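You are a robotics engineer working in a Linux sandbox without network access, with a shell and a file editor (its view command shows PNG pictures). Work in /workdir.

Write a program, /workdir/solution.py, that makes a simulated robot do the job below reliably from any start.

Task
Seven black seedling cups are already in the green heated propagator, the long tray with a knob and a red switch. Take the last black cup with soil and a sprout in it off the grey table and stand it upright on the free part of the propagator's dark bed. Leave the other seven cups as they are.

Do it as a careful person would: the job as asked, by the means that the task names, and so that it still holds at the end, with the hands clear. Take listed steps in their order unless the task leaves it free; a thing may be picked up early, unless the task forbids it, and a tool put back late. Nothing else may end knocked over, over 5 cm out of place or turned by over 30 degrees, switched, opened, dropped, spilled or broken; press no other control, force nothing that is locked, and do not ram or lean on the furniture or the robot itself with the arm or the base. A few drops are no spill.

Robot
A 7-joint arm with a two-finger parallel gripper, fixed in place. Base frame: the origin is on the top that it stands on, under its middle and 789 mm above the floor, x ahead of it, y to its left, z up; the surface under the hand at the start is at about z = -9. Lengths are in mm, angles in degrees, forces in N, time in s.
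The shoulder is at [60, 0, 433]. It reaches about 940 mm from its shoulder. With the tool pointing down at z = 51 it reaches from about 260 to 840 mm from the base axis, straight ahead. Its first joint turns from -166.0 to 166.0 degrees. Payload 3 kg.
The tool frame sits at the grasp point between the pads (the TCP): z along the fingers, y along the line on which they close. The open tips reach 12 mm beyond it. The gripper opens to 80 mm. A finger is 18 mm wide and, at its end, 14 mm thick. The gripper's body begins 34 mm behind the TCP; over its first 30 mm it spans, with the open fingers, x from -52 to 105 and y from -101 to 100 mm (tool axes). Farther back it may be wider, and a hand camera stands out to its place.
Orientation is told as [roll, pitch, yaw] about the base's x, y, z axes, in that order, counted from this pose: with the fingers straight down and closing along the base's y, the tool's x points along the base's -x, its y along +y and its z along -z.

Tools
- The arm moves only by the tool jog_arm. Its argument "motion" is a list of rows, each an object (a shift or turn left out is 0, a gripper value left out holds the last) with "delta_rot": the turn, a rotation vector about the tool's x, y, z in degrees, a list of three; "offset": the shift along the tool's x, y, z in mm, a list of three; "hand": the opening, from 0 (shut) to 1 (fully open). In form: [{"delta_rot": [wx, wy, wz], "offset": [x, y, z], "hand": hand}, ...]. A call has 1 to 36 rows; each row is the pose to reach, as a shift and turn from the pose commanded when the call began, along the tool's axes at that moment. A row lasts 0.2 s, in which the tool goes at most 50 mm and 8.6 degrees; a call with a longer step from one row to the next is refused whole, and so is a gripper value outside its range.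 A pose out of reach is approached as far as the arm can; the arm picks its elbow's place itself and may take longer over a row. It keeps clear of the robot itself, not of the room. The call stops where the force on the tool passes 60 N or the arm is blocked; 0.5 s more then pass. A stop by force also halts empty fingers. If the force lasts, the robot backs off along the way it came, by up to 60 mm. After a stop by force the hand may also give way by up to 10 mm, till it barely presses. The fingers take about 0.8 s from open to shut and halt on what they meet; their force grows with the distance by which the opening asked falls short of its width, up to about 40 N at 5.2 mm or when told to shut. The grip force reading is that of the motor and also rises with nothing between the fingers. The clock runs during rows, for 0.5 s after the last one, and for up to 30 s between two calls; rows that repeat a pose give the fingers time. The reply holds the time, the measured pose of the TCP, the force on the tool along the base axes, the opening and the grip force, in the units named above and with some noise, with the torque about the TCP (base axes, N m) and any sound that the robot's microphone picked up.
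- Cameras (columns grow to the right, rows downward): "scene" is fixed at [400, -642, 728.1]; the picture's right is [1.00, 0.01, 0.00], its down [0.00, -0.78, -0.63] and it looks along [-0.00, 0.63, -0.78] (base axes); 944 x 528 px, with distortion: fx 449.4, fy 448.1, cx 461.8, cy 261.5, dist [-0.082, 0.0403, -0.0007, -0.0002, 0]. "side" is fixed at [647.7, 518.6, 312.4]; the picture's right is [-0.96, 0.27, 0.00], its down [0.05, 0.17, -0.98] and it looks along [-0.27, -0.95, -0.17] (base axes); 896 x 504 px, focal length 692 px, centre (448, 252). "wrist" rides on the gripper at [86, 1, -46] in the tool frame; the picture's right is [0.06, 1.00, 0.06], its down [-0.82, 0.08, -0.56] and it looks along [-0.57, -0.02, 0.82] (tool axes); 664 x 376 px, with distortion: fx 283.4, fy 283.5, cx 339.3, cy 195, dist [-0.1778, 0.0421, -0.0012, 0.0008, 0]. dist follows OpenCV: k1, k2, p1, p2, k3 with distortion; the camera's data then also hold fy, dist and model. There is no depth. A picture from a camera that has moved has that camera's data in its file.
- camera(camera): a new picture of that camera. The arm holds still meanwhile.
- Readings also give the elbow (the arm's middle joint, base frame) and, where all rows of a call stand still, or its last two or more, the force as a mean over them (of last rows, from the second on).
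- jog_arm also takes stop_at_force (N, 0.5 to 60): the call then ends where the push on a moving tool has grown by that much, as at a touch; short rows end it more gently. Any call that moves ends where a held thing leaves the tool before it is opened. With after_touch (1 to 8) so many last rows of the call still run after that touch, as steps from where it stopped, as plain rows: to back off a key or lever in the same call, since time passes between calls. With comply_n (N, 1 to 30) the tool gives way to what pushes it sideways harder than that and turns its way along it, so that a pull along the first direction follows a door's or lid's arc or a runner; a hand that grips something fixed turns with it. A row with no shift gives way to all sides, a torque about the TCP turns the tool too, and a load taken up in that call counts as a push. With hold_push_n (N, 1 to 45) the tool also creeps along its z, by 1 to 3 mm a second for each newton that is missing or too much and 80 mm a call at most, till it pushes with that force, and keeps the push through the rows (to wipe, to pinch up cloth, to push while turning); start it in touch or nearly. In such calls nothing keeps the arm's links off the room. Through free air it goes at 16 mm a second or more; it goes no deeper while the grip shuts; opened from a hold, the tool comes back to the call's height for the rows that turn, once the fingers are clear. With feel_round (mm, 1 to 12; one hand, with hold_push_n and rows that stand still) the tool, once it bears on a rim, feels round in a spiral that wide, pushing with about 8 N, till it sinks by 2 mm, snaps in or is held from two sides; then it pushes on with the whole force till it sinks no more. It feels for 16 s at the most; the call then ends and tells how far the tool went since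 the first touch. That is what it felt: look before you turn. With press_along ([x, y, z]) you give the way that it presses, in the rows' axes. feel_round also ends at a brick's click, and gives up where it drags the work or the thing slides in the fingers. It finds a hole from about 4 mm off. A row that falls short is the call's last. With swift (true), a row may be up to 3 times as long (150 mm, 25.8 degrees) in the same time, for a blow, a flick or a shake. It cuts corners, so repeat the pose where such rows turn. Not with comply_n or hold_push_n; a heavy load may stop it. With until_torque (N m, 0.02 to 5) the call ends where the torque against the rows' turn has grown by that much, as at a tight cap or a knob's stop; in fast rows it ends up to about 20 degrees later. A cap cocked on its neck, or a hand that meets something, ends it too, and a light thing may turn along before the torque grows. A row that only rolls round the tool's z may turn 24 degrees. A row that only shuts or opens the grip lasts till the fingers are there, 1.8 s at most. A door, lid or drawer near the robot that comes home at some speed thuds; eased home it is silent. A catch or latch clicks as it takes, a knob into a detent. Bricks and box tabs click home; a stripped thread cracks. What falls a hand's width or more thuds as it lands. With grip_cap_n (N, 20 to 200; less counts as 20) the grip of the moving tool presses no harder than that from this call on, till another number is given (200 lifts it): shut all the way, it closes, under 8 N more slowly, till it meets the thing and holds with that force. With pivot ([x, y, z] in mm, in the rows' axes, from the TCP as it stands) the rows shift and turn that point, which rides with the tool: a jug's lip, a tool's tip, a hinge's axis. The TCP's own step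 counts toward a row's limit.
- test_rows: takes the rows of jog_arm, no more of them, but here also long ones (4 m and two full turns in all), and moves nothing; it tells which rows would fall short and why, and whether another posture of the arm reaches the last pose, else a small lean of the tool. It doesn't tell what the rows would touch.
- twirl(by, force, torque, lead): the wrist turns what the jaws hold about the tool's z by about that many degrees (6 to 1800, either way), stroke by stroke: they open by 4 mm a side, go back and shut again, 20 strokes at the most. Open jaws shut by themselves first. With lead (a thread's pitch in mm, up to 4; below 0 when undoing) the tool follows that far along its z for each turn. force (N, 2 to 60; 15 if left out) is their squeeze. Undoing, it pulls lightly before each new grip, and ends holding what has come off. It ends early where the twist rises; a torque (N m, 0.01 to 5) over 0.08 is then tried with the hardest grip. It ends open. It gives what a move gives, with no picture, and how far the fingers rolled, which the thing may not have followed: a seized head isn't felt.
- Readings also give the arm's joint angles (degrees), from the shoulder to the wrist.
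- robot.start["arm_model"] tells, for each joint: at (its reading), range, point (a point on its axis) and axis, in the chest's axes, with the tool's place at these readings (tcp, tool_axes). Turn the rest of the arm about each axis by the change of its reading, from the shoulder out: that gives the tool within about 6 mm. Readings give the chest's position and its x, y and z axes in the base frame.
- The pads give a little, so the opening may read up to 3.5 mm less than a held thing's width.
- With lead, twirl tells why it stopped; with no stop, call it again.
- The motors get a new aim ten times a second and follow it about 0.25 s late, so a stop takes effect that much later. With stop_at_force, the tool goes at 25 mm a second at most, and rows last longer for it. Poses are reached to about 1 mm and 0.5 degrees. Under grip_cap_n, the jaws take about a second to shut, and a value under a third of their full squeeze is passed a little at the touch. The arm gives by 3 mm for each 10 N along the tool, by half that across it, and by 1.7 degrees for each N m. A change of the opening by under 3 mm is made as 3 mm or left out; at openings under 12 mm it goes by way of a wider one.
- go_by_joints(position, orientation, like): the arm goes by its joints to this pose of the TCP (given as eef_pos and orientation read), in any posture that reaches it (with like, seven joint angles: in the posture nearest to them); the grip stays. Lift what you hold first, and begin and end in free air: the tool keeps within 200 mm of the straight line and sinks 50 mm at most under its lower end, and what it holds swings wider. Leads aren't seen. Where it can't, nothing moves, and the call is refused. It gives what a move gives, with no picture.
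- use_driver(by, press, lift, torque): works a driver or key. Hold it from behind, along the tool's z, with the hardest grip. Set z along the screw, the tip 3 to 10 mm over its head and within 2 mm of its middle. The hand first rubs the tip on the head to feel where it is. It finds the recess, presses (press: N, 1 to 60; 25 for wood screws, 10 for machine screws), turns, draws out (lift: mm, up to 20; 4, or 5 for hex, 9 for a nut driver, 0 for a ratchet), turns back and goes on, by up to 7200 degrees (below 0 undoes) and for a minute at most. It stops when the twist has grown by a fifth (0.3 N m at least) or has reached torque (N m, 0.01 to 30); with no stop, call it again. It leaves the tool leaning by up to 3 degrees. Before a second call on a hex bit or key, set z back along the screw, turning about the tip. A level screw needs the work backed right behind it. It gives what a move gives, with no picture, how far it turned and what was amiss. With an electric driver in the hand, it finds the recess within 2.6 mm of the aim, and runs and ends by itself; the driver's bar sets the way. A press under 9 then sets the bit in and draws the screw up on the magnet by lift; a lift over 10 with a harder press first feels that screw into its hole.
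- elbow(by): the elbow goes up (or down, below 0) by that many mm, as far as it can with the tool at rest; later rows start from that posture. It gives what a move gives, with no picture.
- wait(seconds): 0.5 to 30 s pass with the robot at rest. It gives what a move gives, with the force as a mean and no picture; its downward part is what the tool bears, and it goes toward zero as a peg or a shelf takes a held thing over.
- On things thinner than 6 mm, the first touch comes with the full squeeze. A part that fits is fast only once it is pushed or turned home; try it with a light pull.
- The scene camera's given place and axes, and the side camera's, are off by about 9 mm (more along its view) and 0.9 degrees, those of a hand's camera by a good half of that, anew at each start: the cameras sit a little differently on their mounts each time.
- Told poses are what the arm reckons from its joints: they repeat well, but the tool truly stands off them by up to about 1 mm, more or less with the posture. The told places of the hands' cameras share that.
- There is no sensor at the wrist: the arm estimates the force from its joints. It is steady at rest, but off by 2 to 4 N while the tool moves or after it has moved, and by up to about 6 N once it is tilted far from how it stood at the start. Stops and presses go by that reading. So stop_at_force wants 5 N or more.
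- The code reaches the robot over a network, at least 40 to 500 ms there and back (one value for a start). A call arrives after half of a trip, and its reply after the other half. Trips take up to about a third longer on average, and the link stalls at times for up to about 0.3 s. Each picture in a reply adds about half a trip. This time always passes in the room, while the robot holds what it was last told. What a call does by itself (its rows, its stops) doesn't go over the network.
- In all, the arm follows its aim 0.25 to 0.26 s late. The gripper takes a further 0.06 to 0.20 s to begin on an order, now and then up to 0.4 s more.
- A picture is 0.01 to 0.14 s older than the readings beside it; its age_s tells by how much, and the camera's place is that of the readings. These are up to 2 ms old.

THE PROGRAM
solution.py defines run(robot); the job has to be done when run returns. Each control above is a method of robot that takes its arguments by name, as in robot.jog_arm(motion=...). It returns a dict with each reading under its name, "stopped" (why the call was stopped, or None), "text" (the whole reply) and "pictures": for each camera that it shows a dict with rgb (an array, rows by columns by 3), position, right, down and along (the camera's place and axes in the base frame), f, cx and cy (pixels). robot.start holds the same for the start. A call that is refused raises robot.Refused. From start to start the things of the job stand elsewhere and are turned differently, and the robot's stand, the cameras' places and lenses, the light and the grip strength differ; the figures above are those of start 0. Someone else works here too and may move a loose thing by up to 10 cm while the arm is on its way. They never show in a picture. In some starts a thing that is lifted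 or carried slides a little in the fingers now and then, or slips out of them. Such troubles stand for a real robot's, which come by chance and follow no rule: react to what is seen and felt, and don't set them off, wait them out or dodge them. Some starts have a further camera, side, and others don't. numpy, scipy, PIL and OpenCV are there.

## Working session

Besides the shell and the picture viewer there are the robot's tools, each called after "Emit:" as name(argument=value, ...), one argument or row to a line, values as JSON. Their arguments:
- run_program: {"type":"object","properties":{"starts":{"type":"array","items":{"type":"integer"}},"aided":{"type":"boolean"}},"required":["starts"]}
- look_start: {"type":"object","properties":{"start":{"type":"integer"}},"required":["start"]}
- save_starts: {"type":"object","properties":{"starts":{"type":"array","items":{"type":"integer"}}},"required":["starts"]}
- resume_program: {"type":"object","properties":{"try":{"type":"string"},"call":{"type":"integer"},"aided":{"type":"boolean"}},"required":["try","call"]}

Start 0 reads:
time: 0.0
eef_pos: [53.3, -466.1, 240.0]
orientation: [0.0, 0.0, 0.1]
ft_force: [0.0, 0.0, 0.0]
ft_torque: [0.0, 0.0, 0.0]
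grip_width: 80.1
grip_force: 0.1
joint angles: [-89.1, 6.0, -1.7, 144.1, 0.4, 29.9, -91.2]
elbow: [59.2, -115.0, 739.0]
chest position: [-0.1, 0.0, 433.1]
chest axes: [[1.0, 0.0004, 0.0], [-0.0004, 1.0, 0.0], [0.0, 0.0, 1.0]]
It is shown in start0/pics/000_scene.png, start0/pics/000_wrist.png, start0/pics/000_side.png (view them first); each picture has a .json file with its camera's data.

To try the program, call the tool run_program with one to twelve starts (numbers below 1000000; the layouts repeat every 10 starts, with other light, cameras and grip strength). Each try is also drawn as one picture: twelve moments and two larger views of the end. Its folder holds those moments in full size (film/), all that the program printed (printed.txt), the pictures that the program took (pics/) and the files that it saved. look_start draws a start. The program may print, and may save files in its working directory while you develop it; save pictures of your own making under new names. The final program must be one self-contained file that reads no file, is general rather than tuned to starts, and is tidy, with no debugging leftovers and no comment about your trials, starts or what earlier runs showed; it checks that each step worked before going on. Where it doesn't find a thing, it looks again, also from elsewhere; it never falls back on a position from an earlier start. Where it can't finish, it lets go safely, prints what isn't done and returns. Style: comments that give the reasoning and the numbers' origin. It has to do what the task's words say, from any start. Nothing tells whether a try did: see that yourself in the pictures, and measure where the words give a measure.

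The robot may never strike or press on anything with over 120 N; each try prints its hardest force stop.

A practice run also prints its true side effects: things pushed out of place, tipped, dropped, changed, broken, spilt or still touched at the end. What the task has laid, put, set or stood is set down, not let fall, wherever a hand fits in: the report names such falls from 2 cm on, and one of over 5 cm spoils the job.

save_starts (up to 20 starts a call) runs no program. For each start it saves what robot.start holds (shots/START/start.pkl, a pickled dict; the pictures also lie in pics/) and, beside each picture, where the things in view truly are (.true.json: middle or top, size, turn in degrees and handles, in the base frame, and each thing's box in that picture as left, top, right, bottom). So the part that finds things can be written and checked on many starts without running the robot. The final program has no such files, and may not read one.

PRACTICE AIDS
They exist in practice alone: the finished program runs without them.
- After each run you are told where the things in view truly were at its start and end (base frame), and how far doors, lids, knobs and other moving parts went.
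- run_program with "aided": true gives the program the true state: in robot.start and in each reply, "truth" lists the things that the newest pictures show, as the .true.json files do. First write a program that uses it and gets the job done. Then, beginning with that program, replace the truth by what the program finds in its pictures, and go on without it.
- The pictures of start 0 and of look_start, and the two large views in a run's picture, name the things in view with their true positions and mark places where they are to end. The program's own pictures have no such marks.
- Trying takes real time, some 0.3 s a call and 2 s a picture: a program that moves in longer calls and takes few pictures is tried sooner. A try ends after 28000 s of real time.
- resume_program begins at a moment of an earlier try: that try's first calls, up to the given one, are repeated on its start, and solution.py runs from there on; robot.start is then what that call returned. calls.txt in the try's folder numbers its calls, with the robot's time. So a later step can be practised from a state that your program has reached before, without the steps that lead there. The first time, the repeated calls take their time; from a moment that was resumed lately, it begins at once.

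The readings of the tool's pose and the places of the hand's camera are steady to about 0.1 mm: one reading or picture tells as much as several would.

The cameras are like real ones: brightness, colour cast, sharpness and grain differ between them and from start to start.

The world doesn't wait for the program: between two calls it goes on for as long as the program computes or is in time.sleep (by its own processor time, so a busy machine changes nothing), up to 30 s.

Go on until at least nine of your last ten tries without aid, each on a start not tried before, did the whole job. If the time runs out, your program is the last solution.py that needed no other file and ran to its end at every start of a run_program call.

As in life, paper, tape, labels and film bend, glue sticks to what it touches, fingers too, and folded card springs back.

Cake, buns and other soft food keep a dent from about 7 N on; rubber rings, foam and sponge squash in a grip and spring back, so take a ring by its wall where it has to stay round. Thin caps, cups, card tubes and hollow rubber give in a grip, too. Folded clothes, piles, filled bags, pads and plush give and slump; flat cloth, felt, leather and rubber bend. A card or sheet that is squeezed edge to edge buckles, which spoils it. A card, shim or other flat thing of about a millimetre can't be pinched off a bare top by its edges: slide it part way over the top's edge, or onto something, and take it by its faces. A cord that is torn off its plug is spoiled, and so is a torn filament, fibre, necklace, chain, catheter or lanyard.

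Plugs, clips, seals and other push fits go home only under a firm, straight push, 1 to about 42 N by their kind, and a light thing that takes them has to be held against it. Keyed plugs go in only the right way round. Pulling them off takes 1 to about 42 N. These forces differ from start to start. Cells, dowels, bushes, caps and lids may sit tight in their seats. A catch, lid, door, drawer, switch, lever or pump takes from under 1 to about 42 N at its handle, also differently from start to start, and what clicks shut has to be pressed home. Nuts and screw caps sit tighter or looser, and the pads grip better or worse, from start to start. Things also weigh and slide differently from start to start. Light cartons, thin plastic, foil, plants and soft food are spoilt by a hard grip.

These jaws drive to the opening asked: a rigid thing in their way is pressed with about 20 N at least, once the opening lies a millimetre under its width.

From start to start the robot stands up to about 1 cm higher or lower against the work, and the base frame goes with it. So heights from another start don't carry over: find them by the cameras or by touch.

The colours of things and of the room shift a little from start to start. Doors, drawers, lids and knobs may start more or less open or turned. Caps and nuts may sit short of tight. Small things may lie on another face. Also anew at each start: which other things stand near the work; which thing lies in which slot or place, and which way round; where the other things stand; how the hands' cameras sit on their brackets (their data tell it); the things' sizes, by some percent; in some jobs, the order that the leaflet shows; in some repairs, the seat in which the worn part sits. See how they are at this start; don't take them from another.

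```bash
cd /workdir; ls -laR . | head -50; cat start0/pics/*.json; nproc; python3 -V
```

```text
.:
total 16
drwxr-xr-x  4 agent agent 4096 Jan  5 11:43 .
drwxr-xr-x 22 root  root  4096 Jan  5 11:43 ..
drwxr-xr-x  2 agent agent 4096 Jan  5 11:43 pics
drwxr-xr-x  3 agent agent 4096 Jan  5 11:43 start0

./pics:
total 8
drwxr-xr-x 2 agent agent 4096 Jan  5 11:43 .
drwxr-xr-x 4 agent agent 4096 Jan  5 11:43 ..

./start0:
total 12
drwxr-xr-x 3 agent agent 4096 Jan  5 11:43 .
drwxr-xr-x 4 agent agent 4096 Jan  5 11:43 ..
drwxr-xr-x 2 agent agent 4096 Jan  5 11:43 pics

./start0/pics:
total 1600
drwxr-xr-x 2 agent agent   4096 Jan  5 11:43 .
drwxr-xr-x 3 agent agent   4096 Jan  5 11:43 ..
-rw-r--r-- 1 agent agent    271 Jan  1  1970 000_scene.json
-rw-r--r-- 1 agent agent 753614 Jan  1  1970 000_scene.png
-rw-r--r-- 1 agent agent    194 Jan  1  1970 000_side.json
-rw-r--r-- 1 agent agent 563503 Jan  1  1970 000_side.png
-rw-r--r-- 1 agent agent    277 Jan  1  1970 000_wrist.json
-rw-r--r-- 1 agent agent 296675 Jan  1  1970 000_wrist.png
{"position": [400.0, -642.0, 728.1], "right": [1.0, 0.0061, 0.0], "down": [0.0048, -0.7801, -0.6256], "along": [-0.0038, 0.6256, -0.7802], "f": 449.4, "cx": 461.8, "cy": 261.5, "fy": 448.1, "dist": [-0.082, 0.0403, -0.0007, -0.0002, 0], "model": "radial", "age_s": 0.022}{"position": [647.7, 518.6, 312.4], "right": [-0.9626, 0.271, 0.0], "down": [0.0472, 0.1676, -0.9847], "along": [-0.2669, -0.9479, -0.1741], "f": 692.4, "cx": 448.0, "cy": 252.0, "age_s": 0.019}{"position": [-32.2, -465.5, 285.1], "right": [-0.0603, 0.9965, -0.0576], "down": [0.8234, 0.0823, 0.5614], "along": [0.5642, -0.0136, -0.8255], "f": 283.4, "cx": 339.3, "cy": 195.0, "fy": 283.5, "dist": [-0.1778, 0.0421, -0.0012, 0.0008, 0], "model": "radial", "age_s": 0.039}2
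Python 3.13.15
```

View /workdir/start0/pics/000_scene.png

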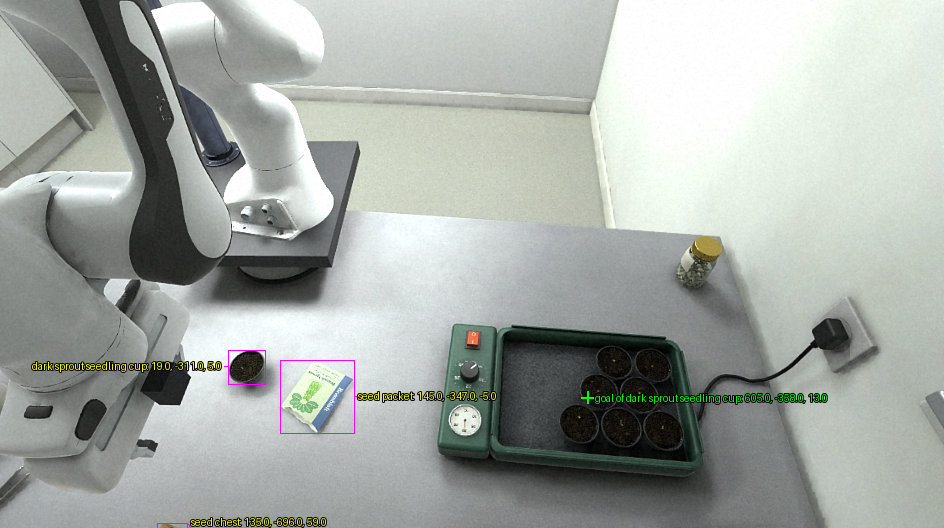

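View /workdir/start0/pics/000_wrist.png

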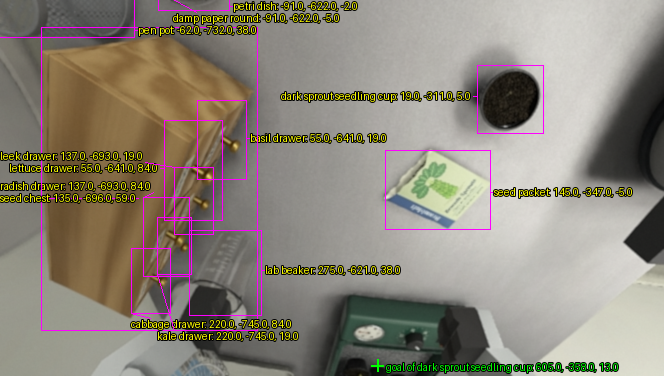

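View /workdir/start0/pics/000_side.png

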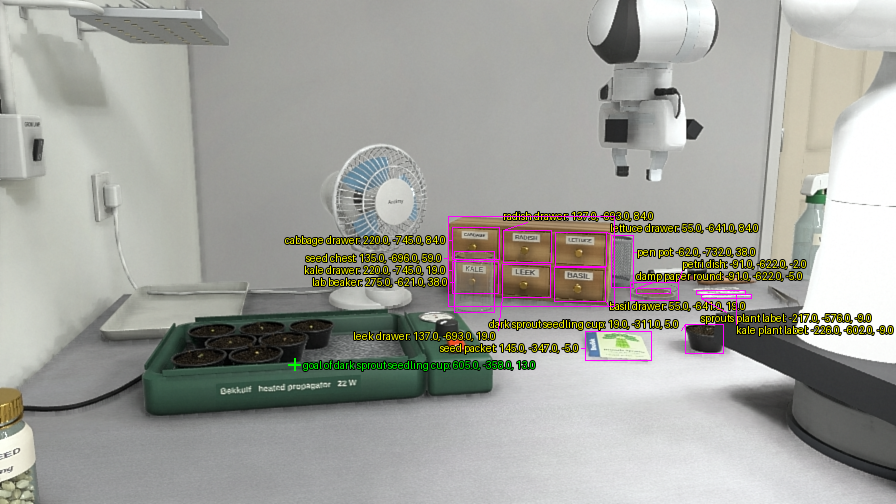

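Emit:
save_starts(
  starts=[0,1,2,3,4,5,6,7,8,9,10,11,12,13,14,15,16,17,18,19],
)

```text
shots/0: start.pkl, pics/000_scene.true.json, pics/000_wrist.true.json, pics/000_side.true.json
shots/1: start.pkl, pics/000_scene.true.json, pics/000_wrist.true.json, pics/000_side.true.json
shots/2: start.pkl, pics/000_scene.true.json, pics/000_wrist.true.json, pics/000_side.true.json
shots/3: start.pkl, pics/000_scene.true.json, pics/000_wrist.true.json, pics/000_side.true.json
shots/4: start.pkl, pics/000_scene.true.json, pics/000_wrist.true.json, pics/000_side.true.json
shots/5: start.pkl, pics/000_scene.true.json, pics/000_wrist.true.json, pics/000_side.true.json
shots/6: start.pkl, pics/000_scene.true.json, pics/000_wrist.true.json, pics/000_side.true.json
shots/7: start.pkl, pics/000_scene.true.json, pics/000_wrist.true.json, pics/000_side.true.json
shots/8: start.pkl, pics/000_scene.true.json, pics/000_wrist.true.json, pics/000_side.true.json
shots/9: start.pkl, pics/000_scene.true.json, pics/000_wrist.true.json, pics/000_side.true.json
shots/10: start.pkl, pics/000_scene.true.json, pics/000_wrist.true.json, pics/000_side.true.json
shots/11: start.pkl, pics/000_scene.true.json, pics/000_wrist.true.json, pics/000_side.true.json
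shots/12: start.pkl, pics/000_scene.true.json, pics/000_wrist.true.json, pics/000_side.true.json
shots/13: start.pkl, pics/000_scene.true.json, pics/000_wrist.true.json, pics/000_side.true.json
shots/14: start.pkl, pics/000_scene.true.json, pics/000_wrist.true.json, pics/000_side.true.json
shots/15: start.pkl, pics/000_scene.true.json, pics/000_wrist.true.json, pics/000_side.true.json
shots/16: start.pkl, pics/000_scene.true.json, pics/000_wrist.true.json, pics/000_side.true.json
shots/17: start.pkl, pics/000_scene.true.json, pics/000_wrist.true.json, pics/000_side.true.json
shots/18: start.pkl, pics/000_scene.true.json, pics/000_wrist.true.json, pics/000_side.true.json
shots/19: start.pkl, pics/000_scene.true.json, pics/000_wrist.true.json, pics/000_side.true.json
```

```bash
cd /workdir; ls shots/0/pics; cat shots/0/pics/000_scene.true.json; echo; cat shots/0/pics/000_side.true.json; python3 -c "
import pickle
s=pickle.load(open('shots/0/start.pkl','rb'))
for k,v in s.items():
    if k!='pictures': print(k,v)
for k,v in s['pictures'].items():
    print(k,{a:b for a,b in v.items() if a!='rgb'})
"
python3 -c "
import cv2,numpy as np
for cam in ['scene','wrist','side']:
  for j,r in enumerate([range(0,6),range(6,12),range(12,18)]):
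    ims=[cv2.imread(f'shots/{i}/pics/000_{cam}.png') for i in r]
    print([i.shape for i in ims])
    ims=[cv2.resize(i,(944,528)) for i in ims]
    cv2.imwrite(f'pics/m_{cam}{j}.png',np.vstack([np.hstack(ims[k:k+2]) for k in range(0,6,2)]))
"
```

```text
000_scene.json
000_scene.png
000_scene.true.json
000_side.json
000_side.png
000_side.true.json
000_wrist.json
000_wrist.png
000_wrist.true.json
{"time_s": 0.0, "things": [{"name": "dark sprout seedling cup", "centre": [19.0, -311.0, 5.0], "size": [62.0, 62.0, 29.0], "yaw": -16.0, "tilt": 0, "foot_top_z": [-9.0, 20.0], "box": [228, 350, 265, 384]}, {"name": "propagator bed", "top": [605.0, -358.0, 13.0], "size": [270.0, 170.0], "yaw": 175.0}, {"name": "lettuce drawer", "centre": [55.0, -641.0, 84.0], "handles": [[90.0, -585.0, 87.0]], "moves": "slides", "axis": [0.54, 0.84, 0.0], "now": 0.0, "shut_open": [0.0, 83.0]}, {"name": "basil drawer", "centre": [55.0, -641.0, 19.0], "handles": [[90.0, -585.0, 22.0]], "moves": "slides", "axis": [0.54, 0.84, 0.0], "now": 0.0, "shut_open": [0.0, 83.0]}, {"name": "radish drawer", "centre": [137.0, -693.0, 84.0], "handles": [[173.0, -637.0, 87.0]], "moves": "slides", "axis": [0.54, 0.84, 0.0], "now": 0.0, "shut_open": [0.0, 83.0]}, {"name": "seed packet", "centre": [145.0, -347.0, -5.0], "corners": [[160.0, -414.0, -3.0], [203.0, -320.0, -7.0], [126.0, -284.0, -7.0], [88.0, -373.0, -4.0]], "top_z": 2.0, "own_corners": [[203.0, -320.0, -7.0], [126.0, -284.0, -7.0], [88.0, -373.0, -4.0], [160.0, -414.0, -3.0]], "lies_open": 1.0, "box": [280, 360, 354, 433]}, {"name": "seed chest", "centre": [135.0, -696.0, 59.0], "size": [300.0, 110.0, 137.0], "yaw": 148.0, "tilt": 0, "foot_top_z": [-9.0, 128.0], "box": [157, 523, 187, 530]}, {"name": "damp paper round", "centre": [-91.0, -622.0, -5.0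], "corners": [[-120.0, -647.0, -5.0], [-67.0, -651.0, -5.0], [-62.0, -598.0, -5.0], [-115.0, -593.0, -5.0]], "top_z": -5.0, "own_corners": [[-62.0, -598.0, -5.0], [-115.0, -593.0, -5.0], [-120.0, -647.0, -5.0], [-67.0, -651.0, -5.0]], "lies_open": 1.0}, {"name": "petri dish", "centre": [-91.0, -622.0, -2.0], "size": [88.0, 88.0, 14.0], "yaw": 175.0, "tilt": 0, "foot_top_z": [-9.0, 5.0]}, {"name": "leek drawer", "centre": [137.0, -693.0, 19.0], "handles": [[173.0, -637.0, 22.0]], "moves": "slides", "axis": [0.54, 0.84, 0.0], "now": 0.0, "shut_open": [0.0, 83.0]}, {"name": "lab beaker", "centre": [275.0, -621.0, 38.0], "size": [75.0, 71.0, 95.0], "yaw": -92.0, "tilt": 0, "foot_top_z": [-9.0, 86.0]}, {"name": "pen pot", "centre": [-62.0, -732.0, 38.0], "size": [76.0, 76.0, 95.0], "yaw": -167.0, "tilt": 0, "foot_top_z": [-9.0, 86.0]}, {"name": "cabbage drawer", "centre": [220.0, -745.0, 84.0], "handles": [[255.0, -690.0, 87.0]], "moves": "slides", "axis": [0.54, 0.84, 0.0], "now": 0.0, "shut_open": [0.0, 83.0]}, {"name": "sprouts plant label", "centre": [-217.0, -576.0, -9.0], "size": [100.0, 16.0, 1.0], "yaw": 173.0, "tilt": 0, "foot_top_z": [-9.0, -8.0]}, {"name": "kale drawer", "centre": [220.0, -745.0, 19.0], "handles": [[255.0, -690.0, 22.0]], "moves": "slides", "axis": [0.54, 0.84, 0.0], "now": 0.0, "shut_open": [0.0, 83.0]}, {"name": "kale plant label", "centre": [-226.0, -602.0, -9.0], "size": [100.0, 16.0, 1.0], "yaw": 174.0, "tilt": 0, "foot_top_z": [-9.0, -8.0]}]}
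{"time_s": 0.0, "things": [{"name": "dark sprout seedling cup", "centre": [19.0, -311.0, 5.0], "size": [62.0, 62.0, 29.0], "yaw": -16.0, "tilt": 0, "foot_top_z": [-9.0, 20.0], "box": [685, 324, 723, 353]}, {"name": "propagator bed", "top": [605.0, -358.0, 13.0], "size": [270.0, 170.0], "yaw": 175.0}, {"name": "lettuce drawer", "centre": [55.0, -641.0, 84.0], "handles": [[90.0, -585.0, 87.0]], "moves": "slides", "axis": [0.54, 0.84, 0.0], "now": 0.0, "shut_open": [0.0, 83.0], "box": [555, 232, 606, 266]}, {"name": "basil drawer", "centre": [55.0, -641.0, 19.0], "handles": [[90.0, -585.0, 22.0]], "moves": "slides", "axis": [0.54, 0.84, 0.0], "now": 0.0, "shut_open": [0.0, 83.0], "box": [554, 267, 605, 301]}, {"name": "radish drawer", "centre": [137.0, -693.0, 84.0], "handles": [[173.0, -637.0, 87.0]], "moves": "slides", "axis": [0.54, 0.84, 0.0], "now": 0.0, "shut_open": [0.0, 83.0], "box": [503, 230, 551, 262]}, {"name": "seed packet", "centre": [145.0, -347.0, -5.0], "corners": [[160.0, -414.0, -3.0], [203.0, -320.0, -7.0], [126.0, -284.0, -7.0], [88.0, -373.0, -4.0]], "top_z": 2.0, "own_corners": [[203.0, -320.0, -7.0], [126.0, -284.0, -7.0], [88.0, -373.0, -4.0], [160.0, -414.0, -3.0]], "lies_open": 1.0, "box": [585, 331, 651, 360]}, {"name": "seed chest", "centre": [135.0, -696.0, 59.0], "size": [300.0, 110.0, 137.0], "yaw": 148.0, "tilt": 0, "foot_top_z": [-9.0, 128.0], "box": [448, 216, 614, 306]}, {"name": "damp paper round", "centre": [-91.0, -622.0, -5.0], "corners": [[-120.0, -647.0, -5.0], [-67.0, -651.0, -5.0], [-62.0, -598.0, -5.0], [-115.0, -593.0, -5.0]], "top_z": -5.0, "own_corners": [[-62.0, -598.0, -5.0], [-115.0, -593.0, -5.0], [-120.0, -647.0, -5.0], [-67.0, -651.0, -5.0]], "lies_open": 1.0, "box": [636, 288, 670, 293]}, {"name": "petri dish", "centre":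 [-91.0, -622.0, -2.0], "size": [88.0, 88.0, 14.0], "yaw": 175.0, "tilt": 0, "foot_top_z": [-9.0, 5.0], "box": [630, 282, 678, 300]}, {"name": "leek drawer", "centre": [137.0, -693.0, 19.0], "handles": [[173.0, -637.0, 22.0]], "moves": "slides", "axis": [0.54, 0.84, 0.0], "now": 0.0, "shut_open": [0.0, 83.0], "box": [502, 264, 550, 297]}, {"name": "lab beaker", "centre": [275.0, -621.0, 38.0], "size": [75.0, 71.0, 95.0], "yaw": -92.0, "tilt": 0, "foot_top_z": [-9.0, 86.0], "box": [454, 251, 494, 312]}, {"name": "pen pot", "centre": [-62.0, -732.0, 38.0], "size": [76.0, 76.0, 95.0], "yaw": -167.0, "tilt": 0, "foot_top_z": [-9.0, 86.0], "box": [611, 235, 633, 287]}, {"name": "cabbage drawer", "centre": [220.0, -745.0, 84.0], "handles": [[255.0, -690.0, 87.0]], "moves": "slides", "axis": [0.54, 0.84, 0.0], "now": 0.0, "shut_open": [0.0, 83.0], "box": [452, 227, 499, 259]}, {"name": "sprouts plant label", "centre": [-217.0, -576.0, -9.0], "size": [100.0, 16.0, 1.0], "yaw": 173.0, "tilt": 0, "foot_top_z": [-9.0, -8.0], "box": [701, 294, 751, 298]}, {"name": "kale drawer", "centre": [220.0, -745.0, 19.0], "handles": [[255.0, -690.0, 22.0]], "moves": "slides", "axis": [0.54, 0.84, 0.0], "now": 0.0, "shut_open": [0.0, 83.0], "box": [452, 261, 498, 293]}, {"name": "kale plant label", "centre": [-226.0, -602.0, -9.0], "size": [100.0, 16.0, 1.0], "yaw": 174.0, "tilt": 0, "foot_top_z": [-9.0, -8.0], "box": [696, 290, 745, 294]}]}stopped None
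text time: 0.0
eef_pos: [53.3, -466.1, 240.0]
orientation: [0.0, 0.0, 0.1]
ft_force: [0.0, 0.0, 0.0]
ft_torque: [0.0, 0.0, 0.0]
grip_width: 80.1
grip_force: 0.1
joint angles: [-89.1, 6.0, -1.7, 144.1, 0.4, 29.9, -91.2]
elbow: [59.2, -115.0, 739.0]
chest position: [-0.1, 0.0, 433.1]
chest axes: [[1.0, 0.0004, 0.0], [-0.0004, 1.0, 0.0], [0.0, 0.0, 1.0]]
time 0.0
eef_pos [53.3, -466.1, 240.0]
orientation [0.0, 0.0, 0.1]
ft_force [0.0, 0.0, 0.0]
ft_torque [0.0, 0.0, 0.0]
grip_width 80.1
grip_force 0.1
joint angles [-89.1, 6.0, -1.7, 144.1, 0.4, 29.9, -91.2]
elbow [59.2, -115.0, 739.0]
chest position [-0.1, 0.0, 433.1]
chest axes [[1.0, 0.0004, 0.0], [-0.0004, 1.0, 0.0], [0.0, 0.0, 1.0]]
arm_model {'at': [-89.14, 6.02, -1.67, 144.06, 0.36, 29.89, -91.16], 'range': [[-164.0, 164.0], [-99.0, 99.0], [-164.0, 164.0], [6.0, 174.0], [-164.0, 164.0], [-33.0, 179.0], [-209.0, 119.0]], 'point': [[60.0, 0.0, 0.0], [60.0, 0.0, 0.0], [60.5, -33.1, 314.3], [59.3, -115.2, 305.6], [54.8, -378.2, 14.0], [54.8, -378.2, 14.0], [53.1, -466.3, -92.9]], 'axis': [[0.0, 0.0, 1.0], [0.9999, 0.0151, 0.0], [0.0016, -0.1048, 0.9945], [0.9999, -0.0139, -0.0031], [-0.0096, -0.4988, -0.8666], [0.9998, -0.0195, 0.0001], [0.0001, -0.0006, -1.0]], 'slides': [False, False, False, False, False, False, False], 'tcp': [53.1, -466.3, -192.9], 'tool_axes': [[-1.0, -0.0008, -0.0001], [-0.0008, 1.0, -0.0006], [0.0001, -0.0006, -1.0]]}
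scene {'position': array([ 400. , -642. ,  728.1]), 'right': array([1.    , 0.0061, 0.    ]), 'down': array([ 0.0048, -0.7801, -0.6256]), 'along': array([-0.0038,  0.6256, -0.7802]), 'f': 449.4, 'cx': 461.8, 'cy': 261.5, 'fy': 448.1, 'dist': array([-0.082 ,  0.0403, -0.0007, -0.0002,  0.    ]), 'model': 'radial', 'age_s': 0.022}
wrist {'position': array([ -32.2, -465.5,  285.1]), 'right': array([-0.0603,  0.9965, -0.0576]), 'down': array([0.8234, 0.0823, 0.5614]), 'along': array([ 0.5642, -0.0136, -0.8255]), 'f': 283.4, 'cx': 339.3, 'cy': 195.0, 'fy': 283.5, 'dist': array([-0.1778,  0.0421, -0.0012,  0.0008,  0.    ]), 'model': 'radial', 'age_s': 0.039}
side {'position': array([647.7, 518.6, 312.4]), 'right': array([-0.9626,  0.271 ,  0.    ]), 'down': array([ 0.0472,  0.1676, -0.9847]), 'along': array([-0.2669, -0.9479, -0.1741]), 'f': 692.4, 'cx': 448.0, 'cy': 252.0, 'age_s': 0.019}
[(528, 944, 3), (528, 944, 3), (528, 944, 3), (528, 944, 3), (528, 944, 3), (528, 944, 3)]
[(528, 944, 3), (528, 944, 3), (528, 944, 3), (528, 944, 3), (528, 944, 3), (528, 944, 3)]
[(528, 944, 3), (528, 944, 3), (528, 944, 3), (528, 944, 3), (528, 944, 3), (528, 944, 3)]
[(376, 664, 3), (376, 664, 3), (376, 664, 3), (376, 664, 3), (376, 664, 3), (376, 664, 3)]
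[(376, 664, 3), (376, 664, 3), (376, 664, 3), (376, 664, 3), (376, 664, 3), (376, 664, 3)]
[(376, 664, 3), (376, 664, 3), (376, 664, 3), (376, 664, 3), (376, 664, 3), (376, 664, 3)]
[(504, 896, 3), (504, 896, 3), (504, 896, 3), (504, 896, 3), (504, 896, 3), (504, 896, 3)]
[(504, 896, 3), (504, 896, 3), (504, 896, 3), (504, 896, 3), (504, 896, 3), (504, 896, 3)]
[(504, 896, 3), (504, 896, 3), (504, 896, 3), (504, 896, 3), (504, 896, 3), (504, 896, 3)]
```

View /workdir/pics/m_scene0.png

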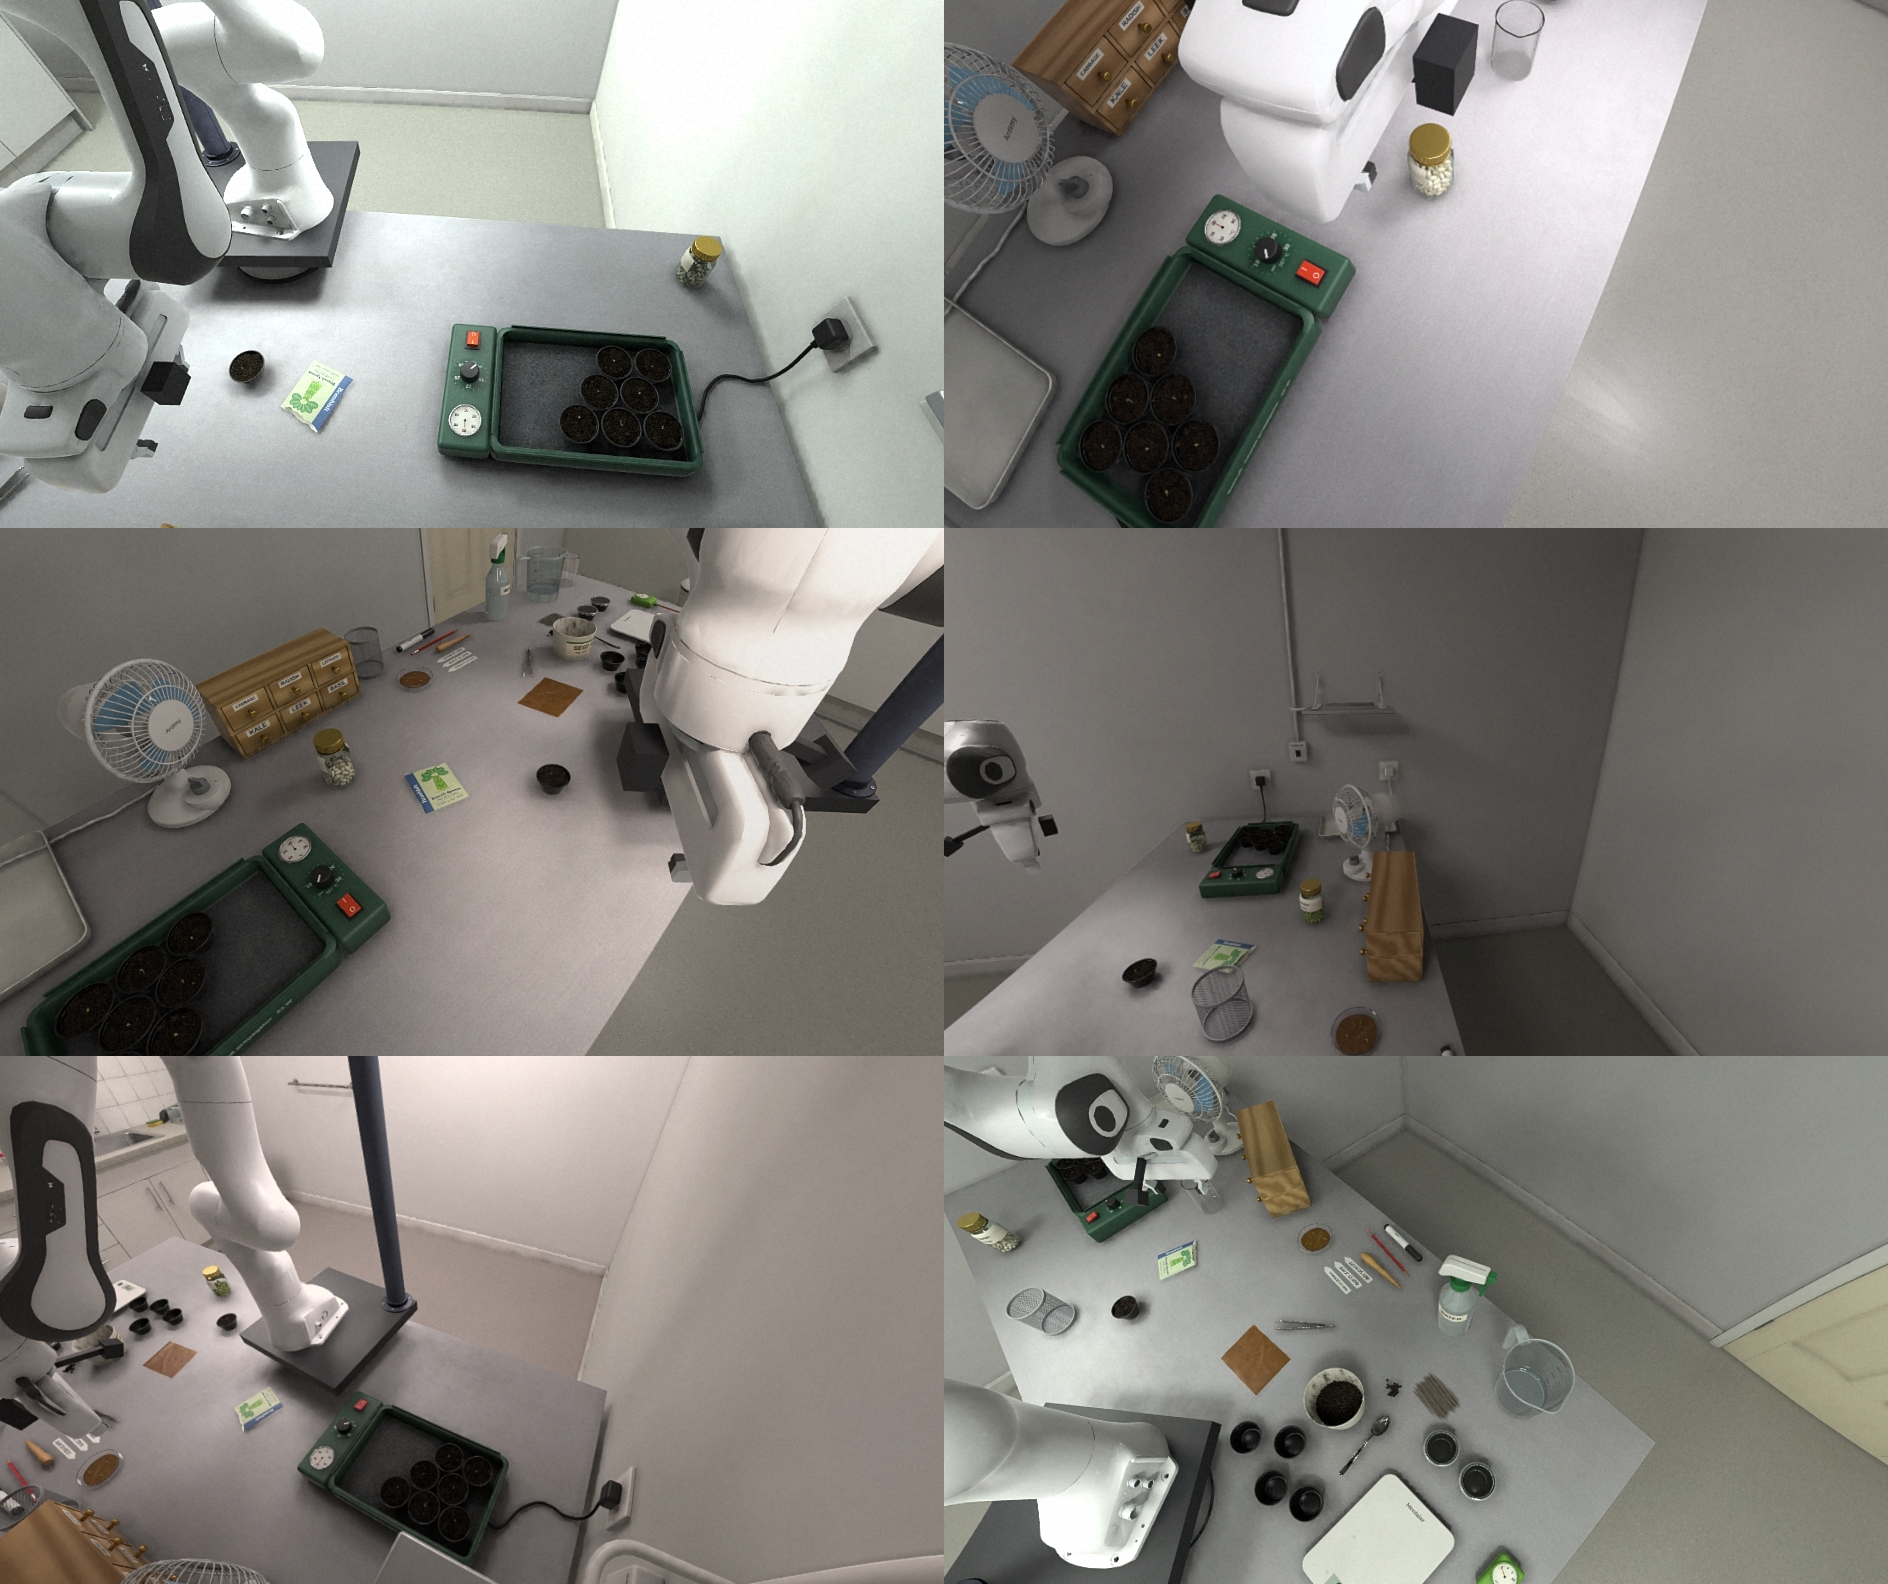

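View /workdir/pics/m_scene1.png

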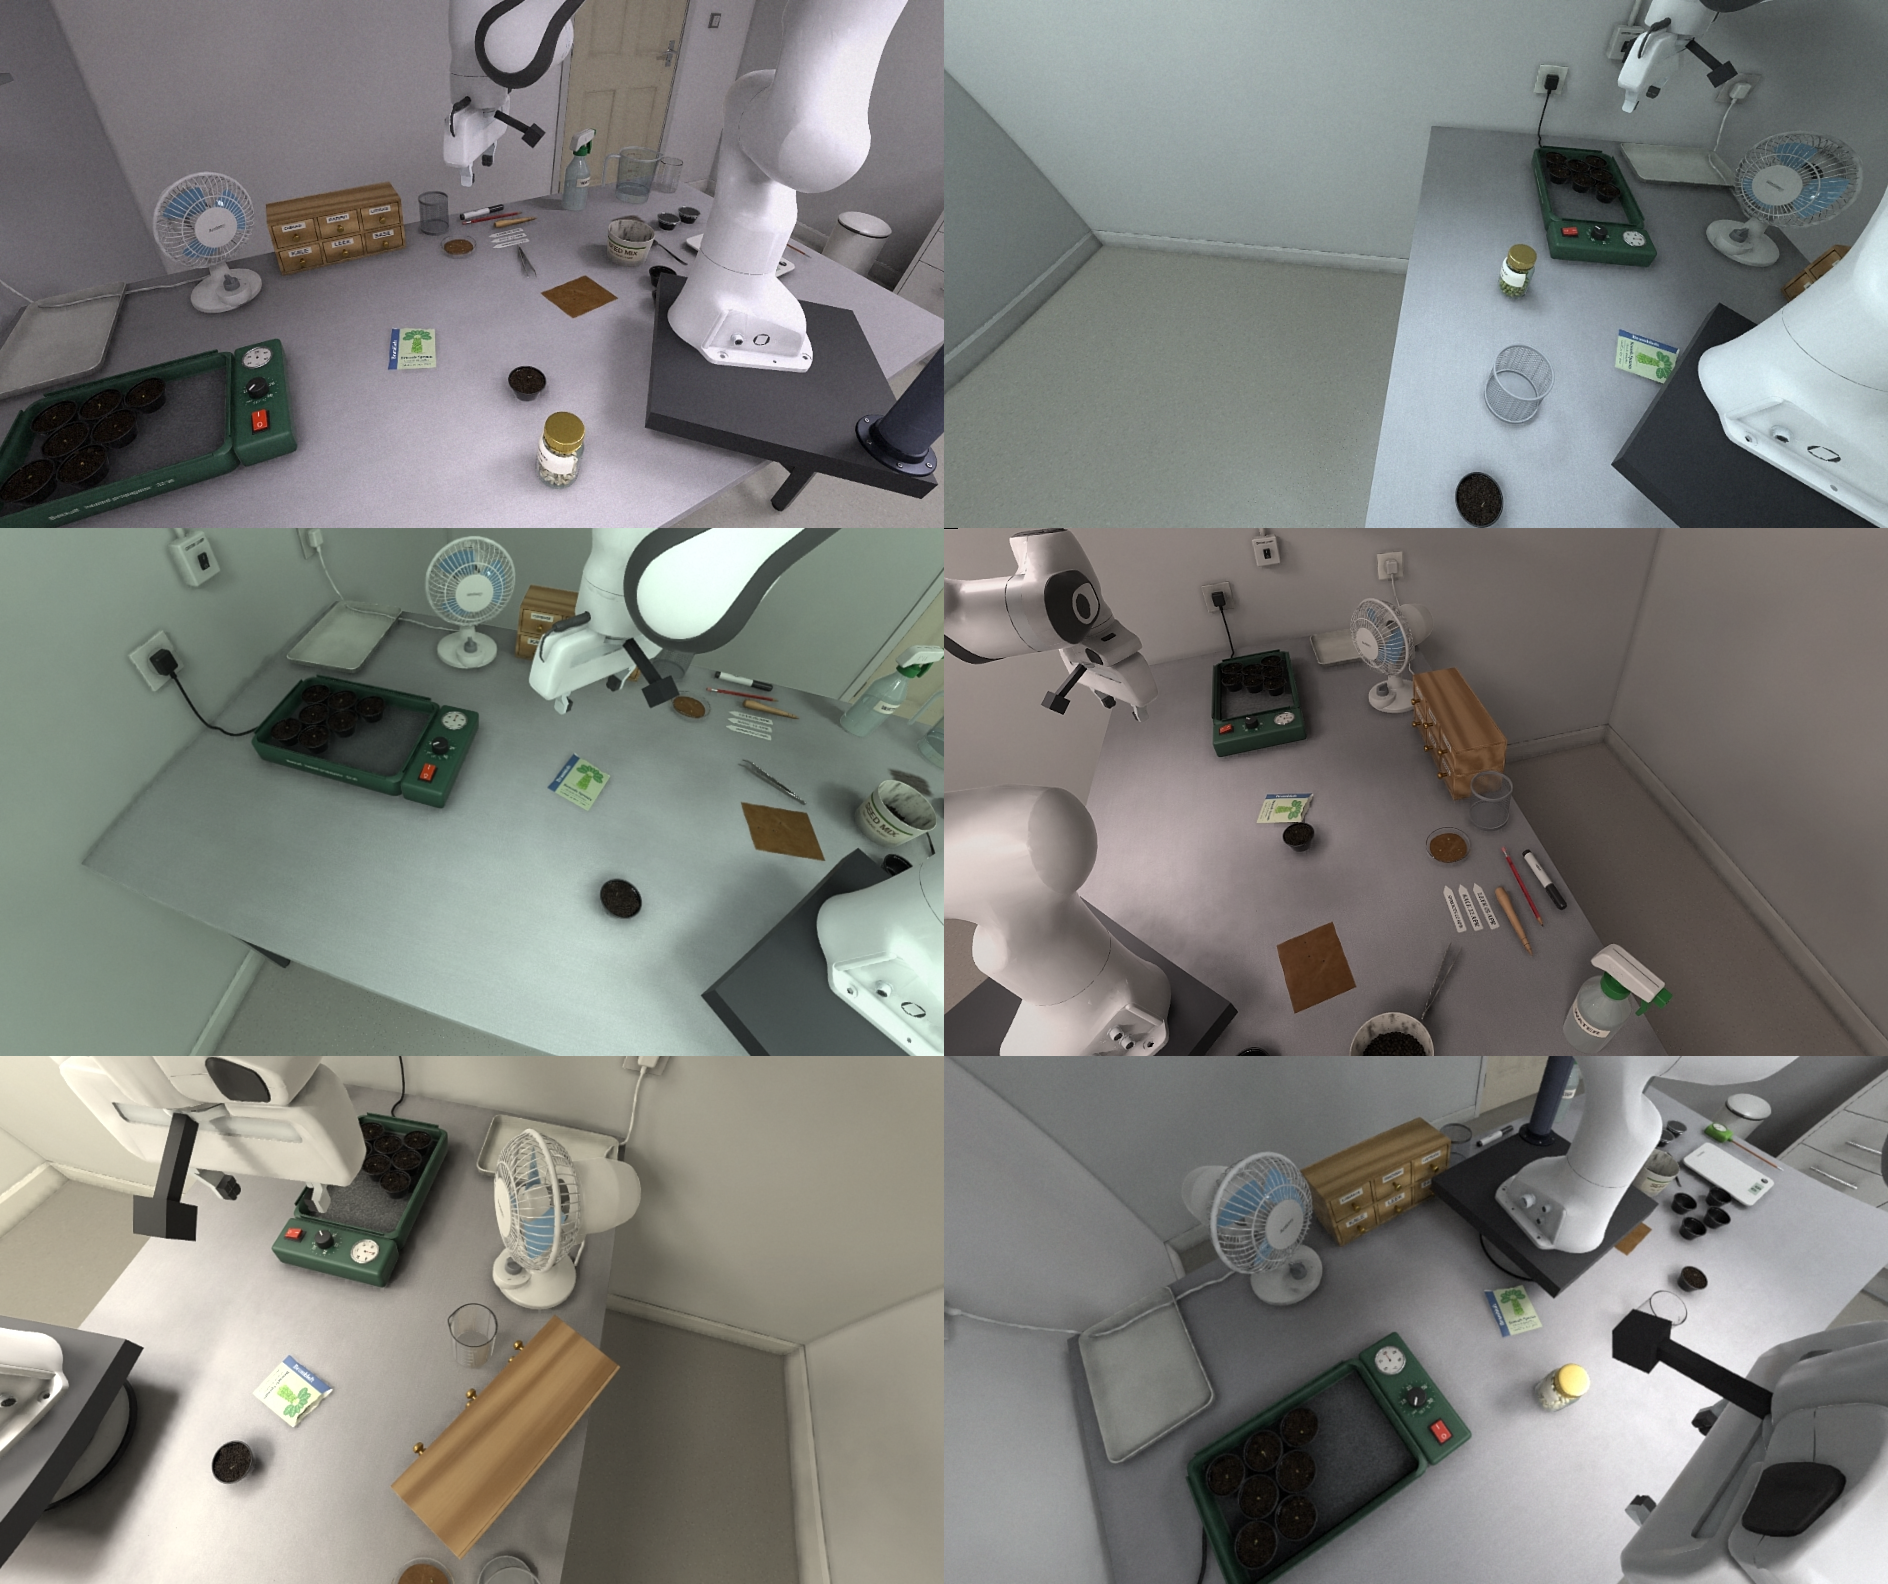

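```bash
cd /workdir; cat > info.py <<'E'
import pickle,json,sys,glob,numpy as np
def truth(i):
    T={}
    for f in glob.glob(f'shots/{i}/pics/*.true.json'):
        for t in json.load(open(f))['things']: T[t['name']]=t
    return T
def load(i): return pickle.load(open(f'shots/{i}/start.pkl','rb'))
if __name__=='__main__':
  for i in map(int,sys.argv[1:]):
    s=load(i);T=truth(i)
    c=T.get('dark sprout seedling cup');b=T.get('propagator bed')
    print(i,'eef',s['eef_pos'],s['orientation'],'j',s['joint angles'][0],s['joint angles'][6],'chest',s['chest position'][2],len(s['pictures']))
    print('   cup',c and (c['centre'],c['size'],c['foot_top_z'],round(np.hypot(*c['centre'][:2]))),'bed',b and (b['top'],b['size'],b['yaw'],round(np.hypot(*b['top'][:2]))))
E
python3 info.py $(seq 0 19); python3 -c "
from info import *
from scipy.spatial.transform import Rotation as R
names=set()
for i in range(20):
    s=load(i);w=s['pictures']['wrist']
    Rm=R.from_euler('xyz',s['orientation'],degrees=True).as_matrix()@np.diag([-1,1,-1])
    print(i,np.round(Rm.T@(w['position']-s['eef_pos'])),np.round(Rm.T@w['along'],2),np.round(Rm.T@w['right'],2),w['f'],s['pictures']['scene']['position'],s['pictures']['side']['position'])
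    names|=set(truth(i))
print(names)
"
```

```text
0 eef [53.3, -466.1, 240.0] [0.0, 0.0, 0.1] j -89.1 -91.2 chest 433.1 3
   cup ([19.0, -311.0, 5.0], [62.0, 62.0, 29.0], [-9.0, 20.0], 312) bed ([605.0, -358.0, 13.0], [270.0, 170.0], 175.0, 703)
1 eef [290.4, -347.5, 301.8] [0.0, 0.1, 0.2] j -56.3 -56.5 chest 433.1 3
   cup ([308.0, 202.0, 11.0], [62.0, 62.0, 29.0], [-3.0, 26.0], 368) bed ([99.0, -625.0, 19.0], [270.0, 170.0], 86.0, 633)
2 eef [259.3, 433.8, 308.2] [-0.1, 0.0, 0.0] j 65.0 65.3 chest 433.0 3
   cup ([306.0, 119.0, 12.0], [62.0, 62.0, 29.0], [-2.0, 27.0], 328) bed ([780.0, 514.0, 20.0], [270.0, 170.0], -128.0, 934)
3 eef [290.8, 459.9, 232.9] [0.0, 0.0, 0.0] j 60.7 64.1 chest 433.1 3
   cup ([391.0, 231.0, 9.0], [62.0, 62.0, 29.0], [-5.0, 24.0], 454) bed ([810.0, 545.0, 17.0], [270.0, 170.0], -130.0, 976)
4 eef [462.5, 18.1, 289.1] [0.0, 0.0, 0.1] j 0.6 2.1 chest 432.9 3
   cup ([97.0, -315.0, 12.0], [62.0, 62.0, 29.0], [-2.0, 27.0], 330) bed ([196.0, 471.0, 20.0], [270.0, 170.0], -87.0, 510)
5 eef [559.0, 10.2, 235.2] [0.0, 0.1, 0.0] j 0.5 1.4 chest 432.9 3
   cup ([393.0, 223.0, 13.0], [62.0, 62.0, 29.0], [-2.0, 27.0], 452) bed ([832.0, 522.0, 20.0], [270.0, 170.0], -132.0, 982)
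6 eef [484.7, -29.2, 299.6] [0.0, 0.0, -0.1] j 10.5 -1.3 chest 433.0 3
   cup ([331.0, 150.0, 11.0], [62.0, 62.0, 29.0], [-4.0, 25.0], 363) bed ([856.0, 477.0, 18.0], [270.0, 170.0], -135.0, 980)
7 eef [430.1, -224.0, 326.1] [0.0, -0.1, 0.1] j 33.0 -9.6 chest 433.0 3
   cup ([236.0, 357.0, 10.0], [62.0, 62.0, 29.0], [-4.0, 25.0], 428) bed ([512.0, -345.0, 18.0], [270.0, 170.0], 133.0, 617)
8 eef [504.7, 133.9, 232.7] [-0.1, 0.1, 0.1] j 15.9 16.9 chest 432.9 3
   cup ([298.0, 187.0, 6.0], [62.0, 62.0, 29.0], [-8.0, 21.0], 352) bed ([836.0, 404.0, 14.0], [270.0, 170.0], -139.0, 928)
9 eef [391.7, 286.0, 296.3] [0.0, 0.0, 0.1] j 37.8 40.3 chest 432.9 3
   cup ([477.0, 36.0, 8.0], [62.0, 62.0, 29.0], [-6.0, 23.0], 478) bed ([831.0, 481.0, 16.0], [270.0, 170.0], -134.0, 960)
10 eef [260.5, -428.0, 322.4] [0.0, 0.0, 0.0] j -64.7 -64.9 chest 433.0 3
   cup ([19.0, -311.0, 5.0], [62.0, 62.0, 29.0], [-9.0, 20.0], 312) bed ([605.0, -358.0, 13.0], [270.0, 170.0], 175.0, 703)
11 eef [338.7, -345.1, 322.3] [0.1, -0.2, -0.4] j -50.8 -50.9 chest 433.0 3
   cup ([308.0, 202.0, 11.0], [62.0, 62.0, 29.0], [-3.0, 26.0], 368) bed ([99.0, -625.0, 19.0], [270.0, 170.0], 86.0, 633)
12 eef [472.4, 110.0, 302.4] [0.0, 0.0, 0.1] j 12.5 14.5 chest 433.0 3
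   cup ([306.0, 119.0, 12.0], [62.0, 62.0, 29.0], [-2.0, 27.0], 328) bed ([780.0, 514.0, 20.0], [270.0, 170.0], -128.0, 934)
13 eef [364.7, 402.1, 258.1] [0.0, 0.0, -0.1] j 51.2 53.2 chest 432.9 3
   cup ([391.0, 231.0, 9.0], [62.0, 62.0, 29.0], [-5.0, 24.0], 454) bed ([810.0, 545.0, 17.0], [270.0, 170.0], -130.0, 976)
14 eef [285.0, 310.7, 277.3] [0.0, 0.0, 0.0] j 52.7 53.7 chest 432.8 3
   cup ([97.0, -315.0, 12.0], [62.0, 62.0, 29.0], [-2.0, 27.0], 330) bed ([196.0, 471.0, 20.0], [270.0, 170.0], -87.0, 510)
15 eef [406.2, 364.1, 336.2] [0.0, 0.0, 0.0] j 45.7 46.5 chest 433.0 3
   cup ([393.0, 223.0, 13.0], [62.0, 62.0, 29.0], [-2.0, 27.0], 452) bed ([832.0, 522.0, 20.0], [270.0, 170.0], -132.0, 982)
16 eef [453.2, 105.5, 330.3] [0.0, 0.0, 0.0] j 12.2 14.2 chest 433.0 3
   cup ([331.0, 150.0, 11.0], [62.0, 62.0, 29.0], [-4.0, 25.0], 363) bed ([856.0, 477.0, 18.0], [270.0, 170.0], -135.0, 980)
17 eef [484.7, 17.6, 260.3] [0.1, 0.0, -0.1] j 4.4 2.5 chest 433.0 3
   cup ([236.0, 357.0, 10.0], [62.0, 62.0, 29.0], [-4.0, 25.0], 428) bed ([512.0, -345.0, 18.0], [270.0, 170.0], 133.0, 617)
18 eef [513.2, 97.4, 288.6] [0.0, 0.0, 0.0] j 11.9 12.1 chest 433.0 3
   cup ([298.0, 187.0, 6.0], [62.0, 62.0, 29.0], [-8.0, 21.0], 352) bed ([836.0, 404.0, 14.0], [270.0, 170.0], -139.0, 928)
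19 eef [430.1, -152.7, 265.4] [0.0, -0.1, 0.1] j -21.9 -22.4 chest 432.9 3
   cup ([477.0, 36.0, 8.0], [62.0, 62.0, 29.0], [-6.0, 23.0], 478) bed ([831.0, 481.0, 16.0], [270.0, 170.0], -134.0, 960)
0 [ 85.   1. -45.] [-0.56 -0.01  0.83] [0.06 1.   0.06] 283.4 [ 400.  -642.   728.1] [647.7 518.6 312.4]
1 [ 89.   2. -46.] [-0.62  0.04  0.79] [-0.03  1.   -0.07] 353.1 [ 398.6 -496.8  571.7] [1767.7 -773.7  594.8]
2 [ 84.   4. -43.] [-0.59  0.01  0.81] [0.08 1.   0.05] 319.4 [400.5 641.1 575.9] [-303.2  869.4  357.3]
3 [ 94.  -4. -48.] [-0.49 -0.05  0.87] [-0.    1.    0.05] 280.5 [ 409.  -492.1  577.6] [ 141.6 1202.   358.4]
4 [ 90.   2. -43.] [-0.5   0.04  0.86] [-0.02  1.   -0.06] 276.7 [392.2 645.7 735.8] [-721.7  528.3  535.4]
5 [ 83.  -5. -45.] [-0.58 -0.06  0.81] [-0.05  1.    0.04] 351.9 [  55.5 -499.4  734. ] [  28.1 1016.8  329.1]
6 [ 85.   1. -45.] [-0.6   0.02  0.8 ] [-0.01  1.   -0.02] 305.9 [223.7 640.1 576.2] [  91.3 1046.3  482. ]
7 [ 93.   2. -48.] [-0.58 -0.02  0.81] [0.05 1.   0.07] 279.2 [226.5 494.  573.6] [1125.1  461.6  332.5]
8 [ 84.   3. -44.] [-0.61 -0.07  0.79] [-0.02  1.    0.07] 349.4 [226.6 496.1 568.8] [ 452.3 1151.2  422.5]
9 [ 91.  -5. -45.] [-0.5  -0.02  0.87] [0.03 1.   0.04] 353.7 [  57.9 -495.8  731.8] [1454.1   42.6  348.5]
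10 [ 85.  -2. -47.] [-0.51  0.06  0.86] [ 0.11  0.99 -0.  ] 309.0 [  55.2 -649.1  566.5] [570.6 532.5 458. ]
11 [ 92.   3. -46.] [-0.63 -0.02  0.78] [0.06 1.   0.07] 295.7 [ 215.7 -496.6  572.5] [ 928.1 -806.7  460.9]
12 [ 91.   1. -47.] [-0.6  -0.01  0.8 ] [0.03 1.   0.03] 311.1 [396.4 499.7 732.8] [ -64.2 1379.4  586.4]
13 [ 87.  -4. -44.] [-0.52  0.01  0.85] [0.02 1.   0.01] 347.3 [221.2 640.2 574. ] [ 175.1 1144.9  441.7]
14 [ 94.  -3. -45.] [-0.55  0.02  0.84] [-0.07  1.   -0.07] 287.1 [ 223.1 -492.6  574.9] [ 829.7 -486.9  446.8]
15 [ 85.   0. -43.] [-0.52 -0.05  0.85] [0.01 1.   0.07] 274.5 [ 58.3 641.9 580.2] [ -93.8 1359.7  475.8]
16 [ 94.   3. -45.] [-0.5   0.02  0.86] [-0.03  1.   -0.04] 328.4 [227.9 494.6 575. ] [  71.7 1033.6  491. ]
17 [ 86.  -3. -45.] [-0.52 -0.01  0.86] [0.02 1.   0.02] 282.1 [ 226.7 -495.9  732.9] [976.2 581.1 510.3]
18 [ 82.  -0. -44.] [-0.61 -0.04  0.8 ] [-0.02  1.    0.04] 269.1 [ 59.7 635.  571.4] [ 156.1 1050.3  484.3]
19 [ 84.  -6. -44.] [-0.61 -0.05  0.79] [0.04 1.   0.08] 302.1 [228.4 643.4 573.8] [-184.7 1083.2  698.8]
{'sprouts plant label', 'basil drawer', 'dibber', 'jar lid', 'desk fan speed dial', 'soil tub', 'pencil', 'bean seed jar', 'tweezers', 'kale drawer', 'propagator bed', 'kale plant label', 'lab beaker', 'leek plant label', 'damp paper towel', 'desk fan vanes', 'lettuce drawer', 'leek drawer', 'seedling cup', 'desk fan', 'pea seed jar', 'seed chest', 'petri dish', 'propagator switch', 'heated propagator', 'tweezer arm', 'thermostat dial', 'radish drawer', 'pen pot', 'cabbage drawer', 'seed packet', 'propagator pointer', 'damp paper round', 'dark sprout seedling cup'}
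```

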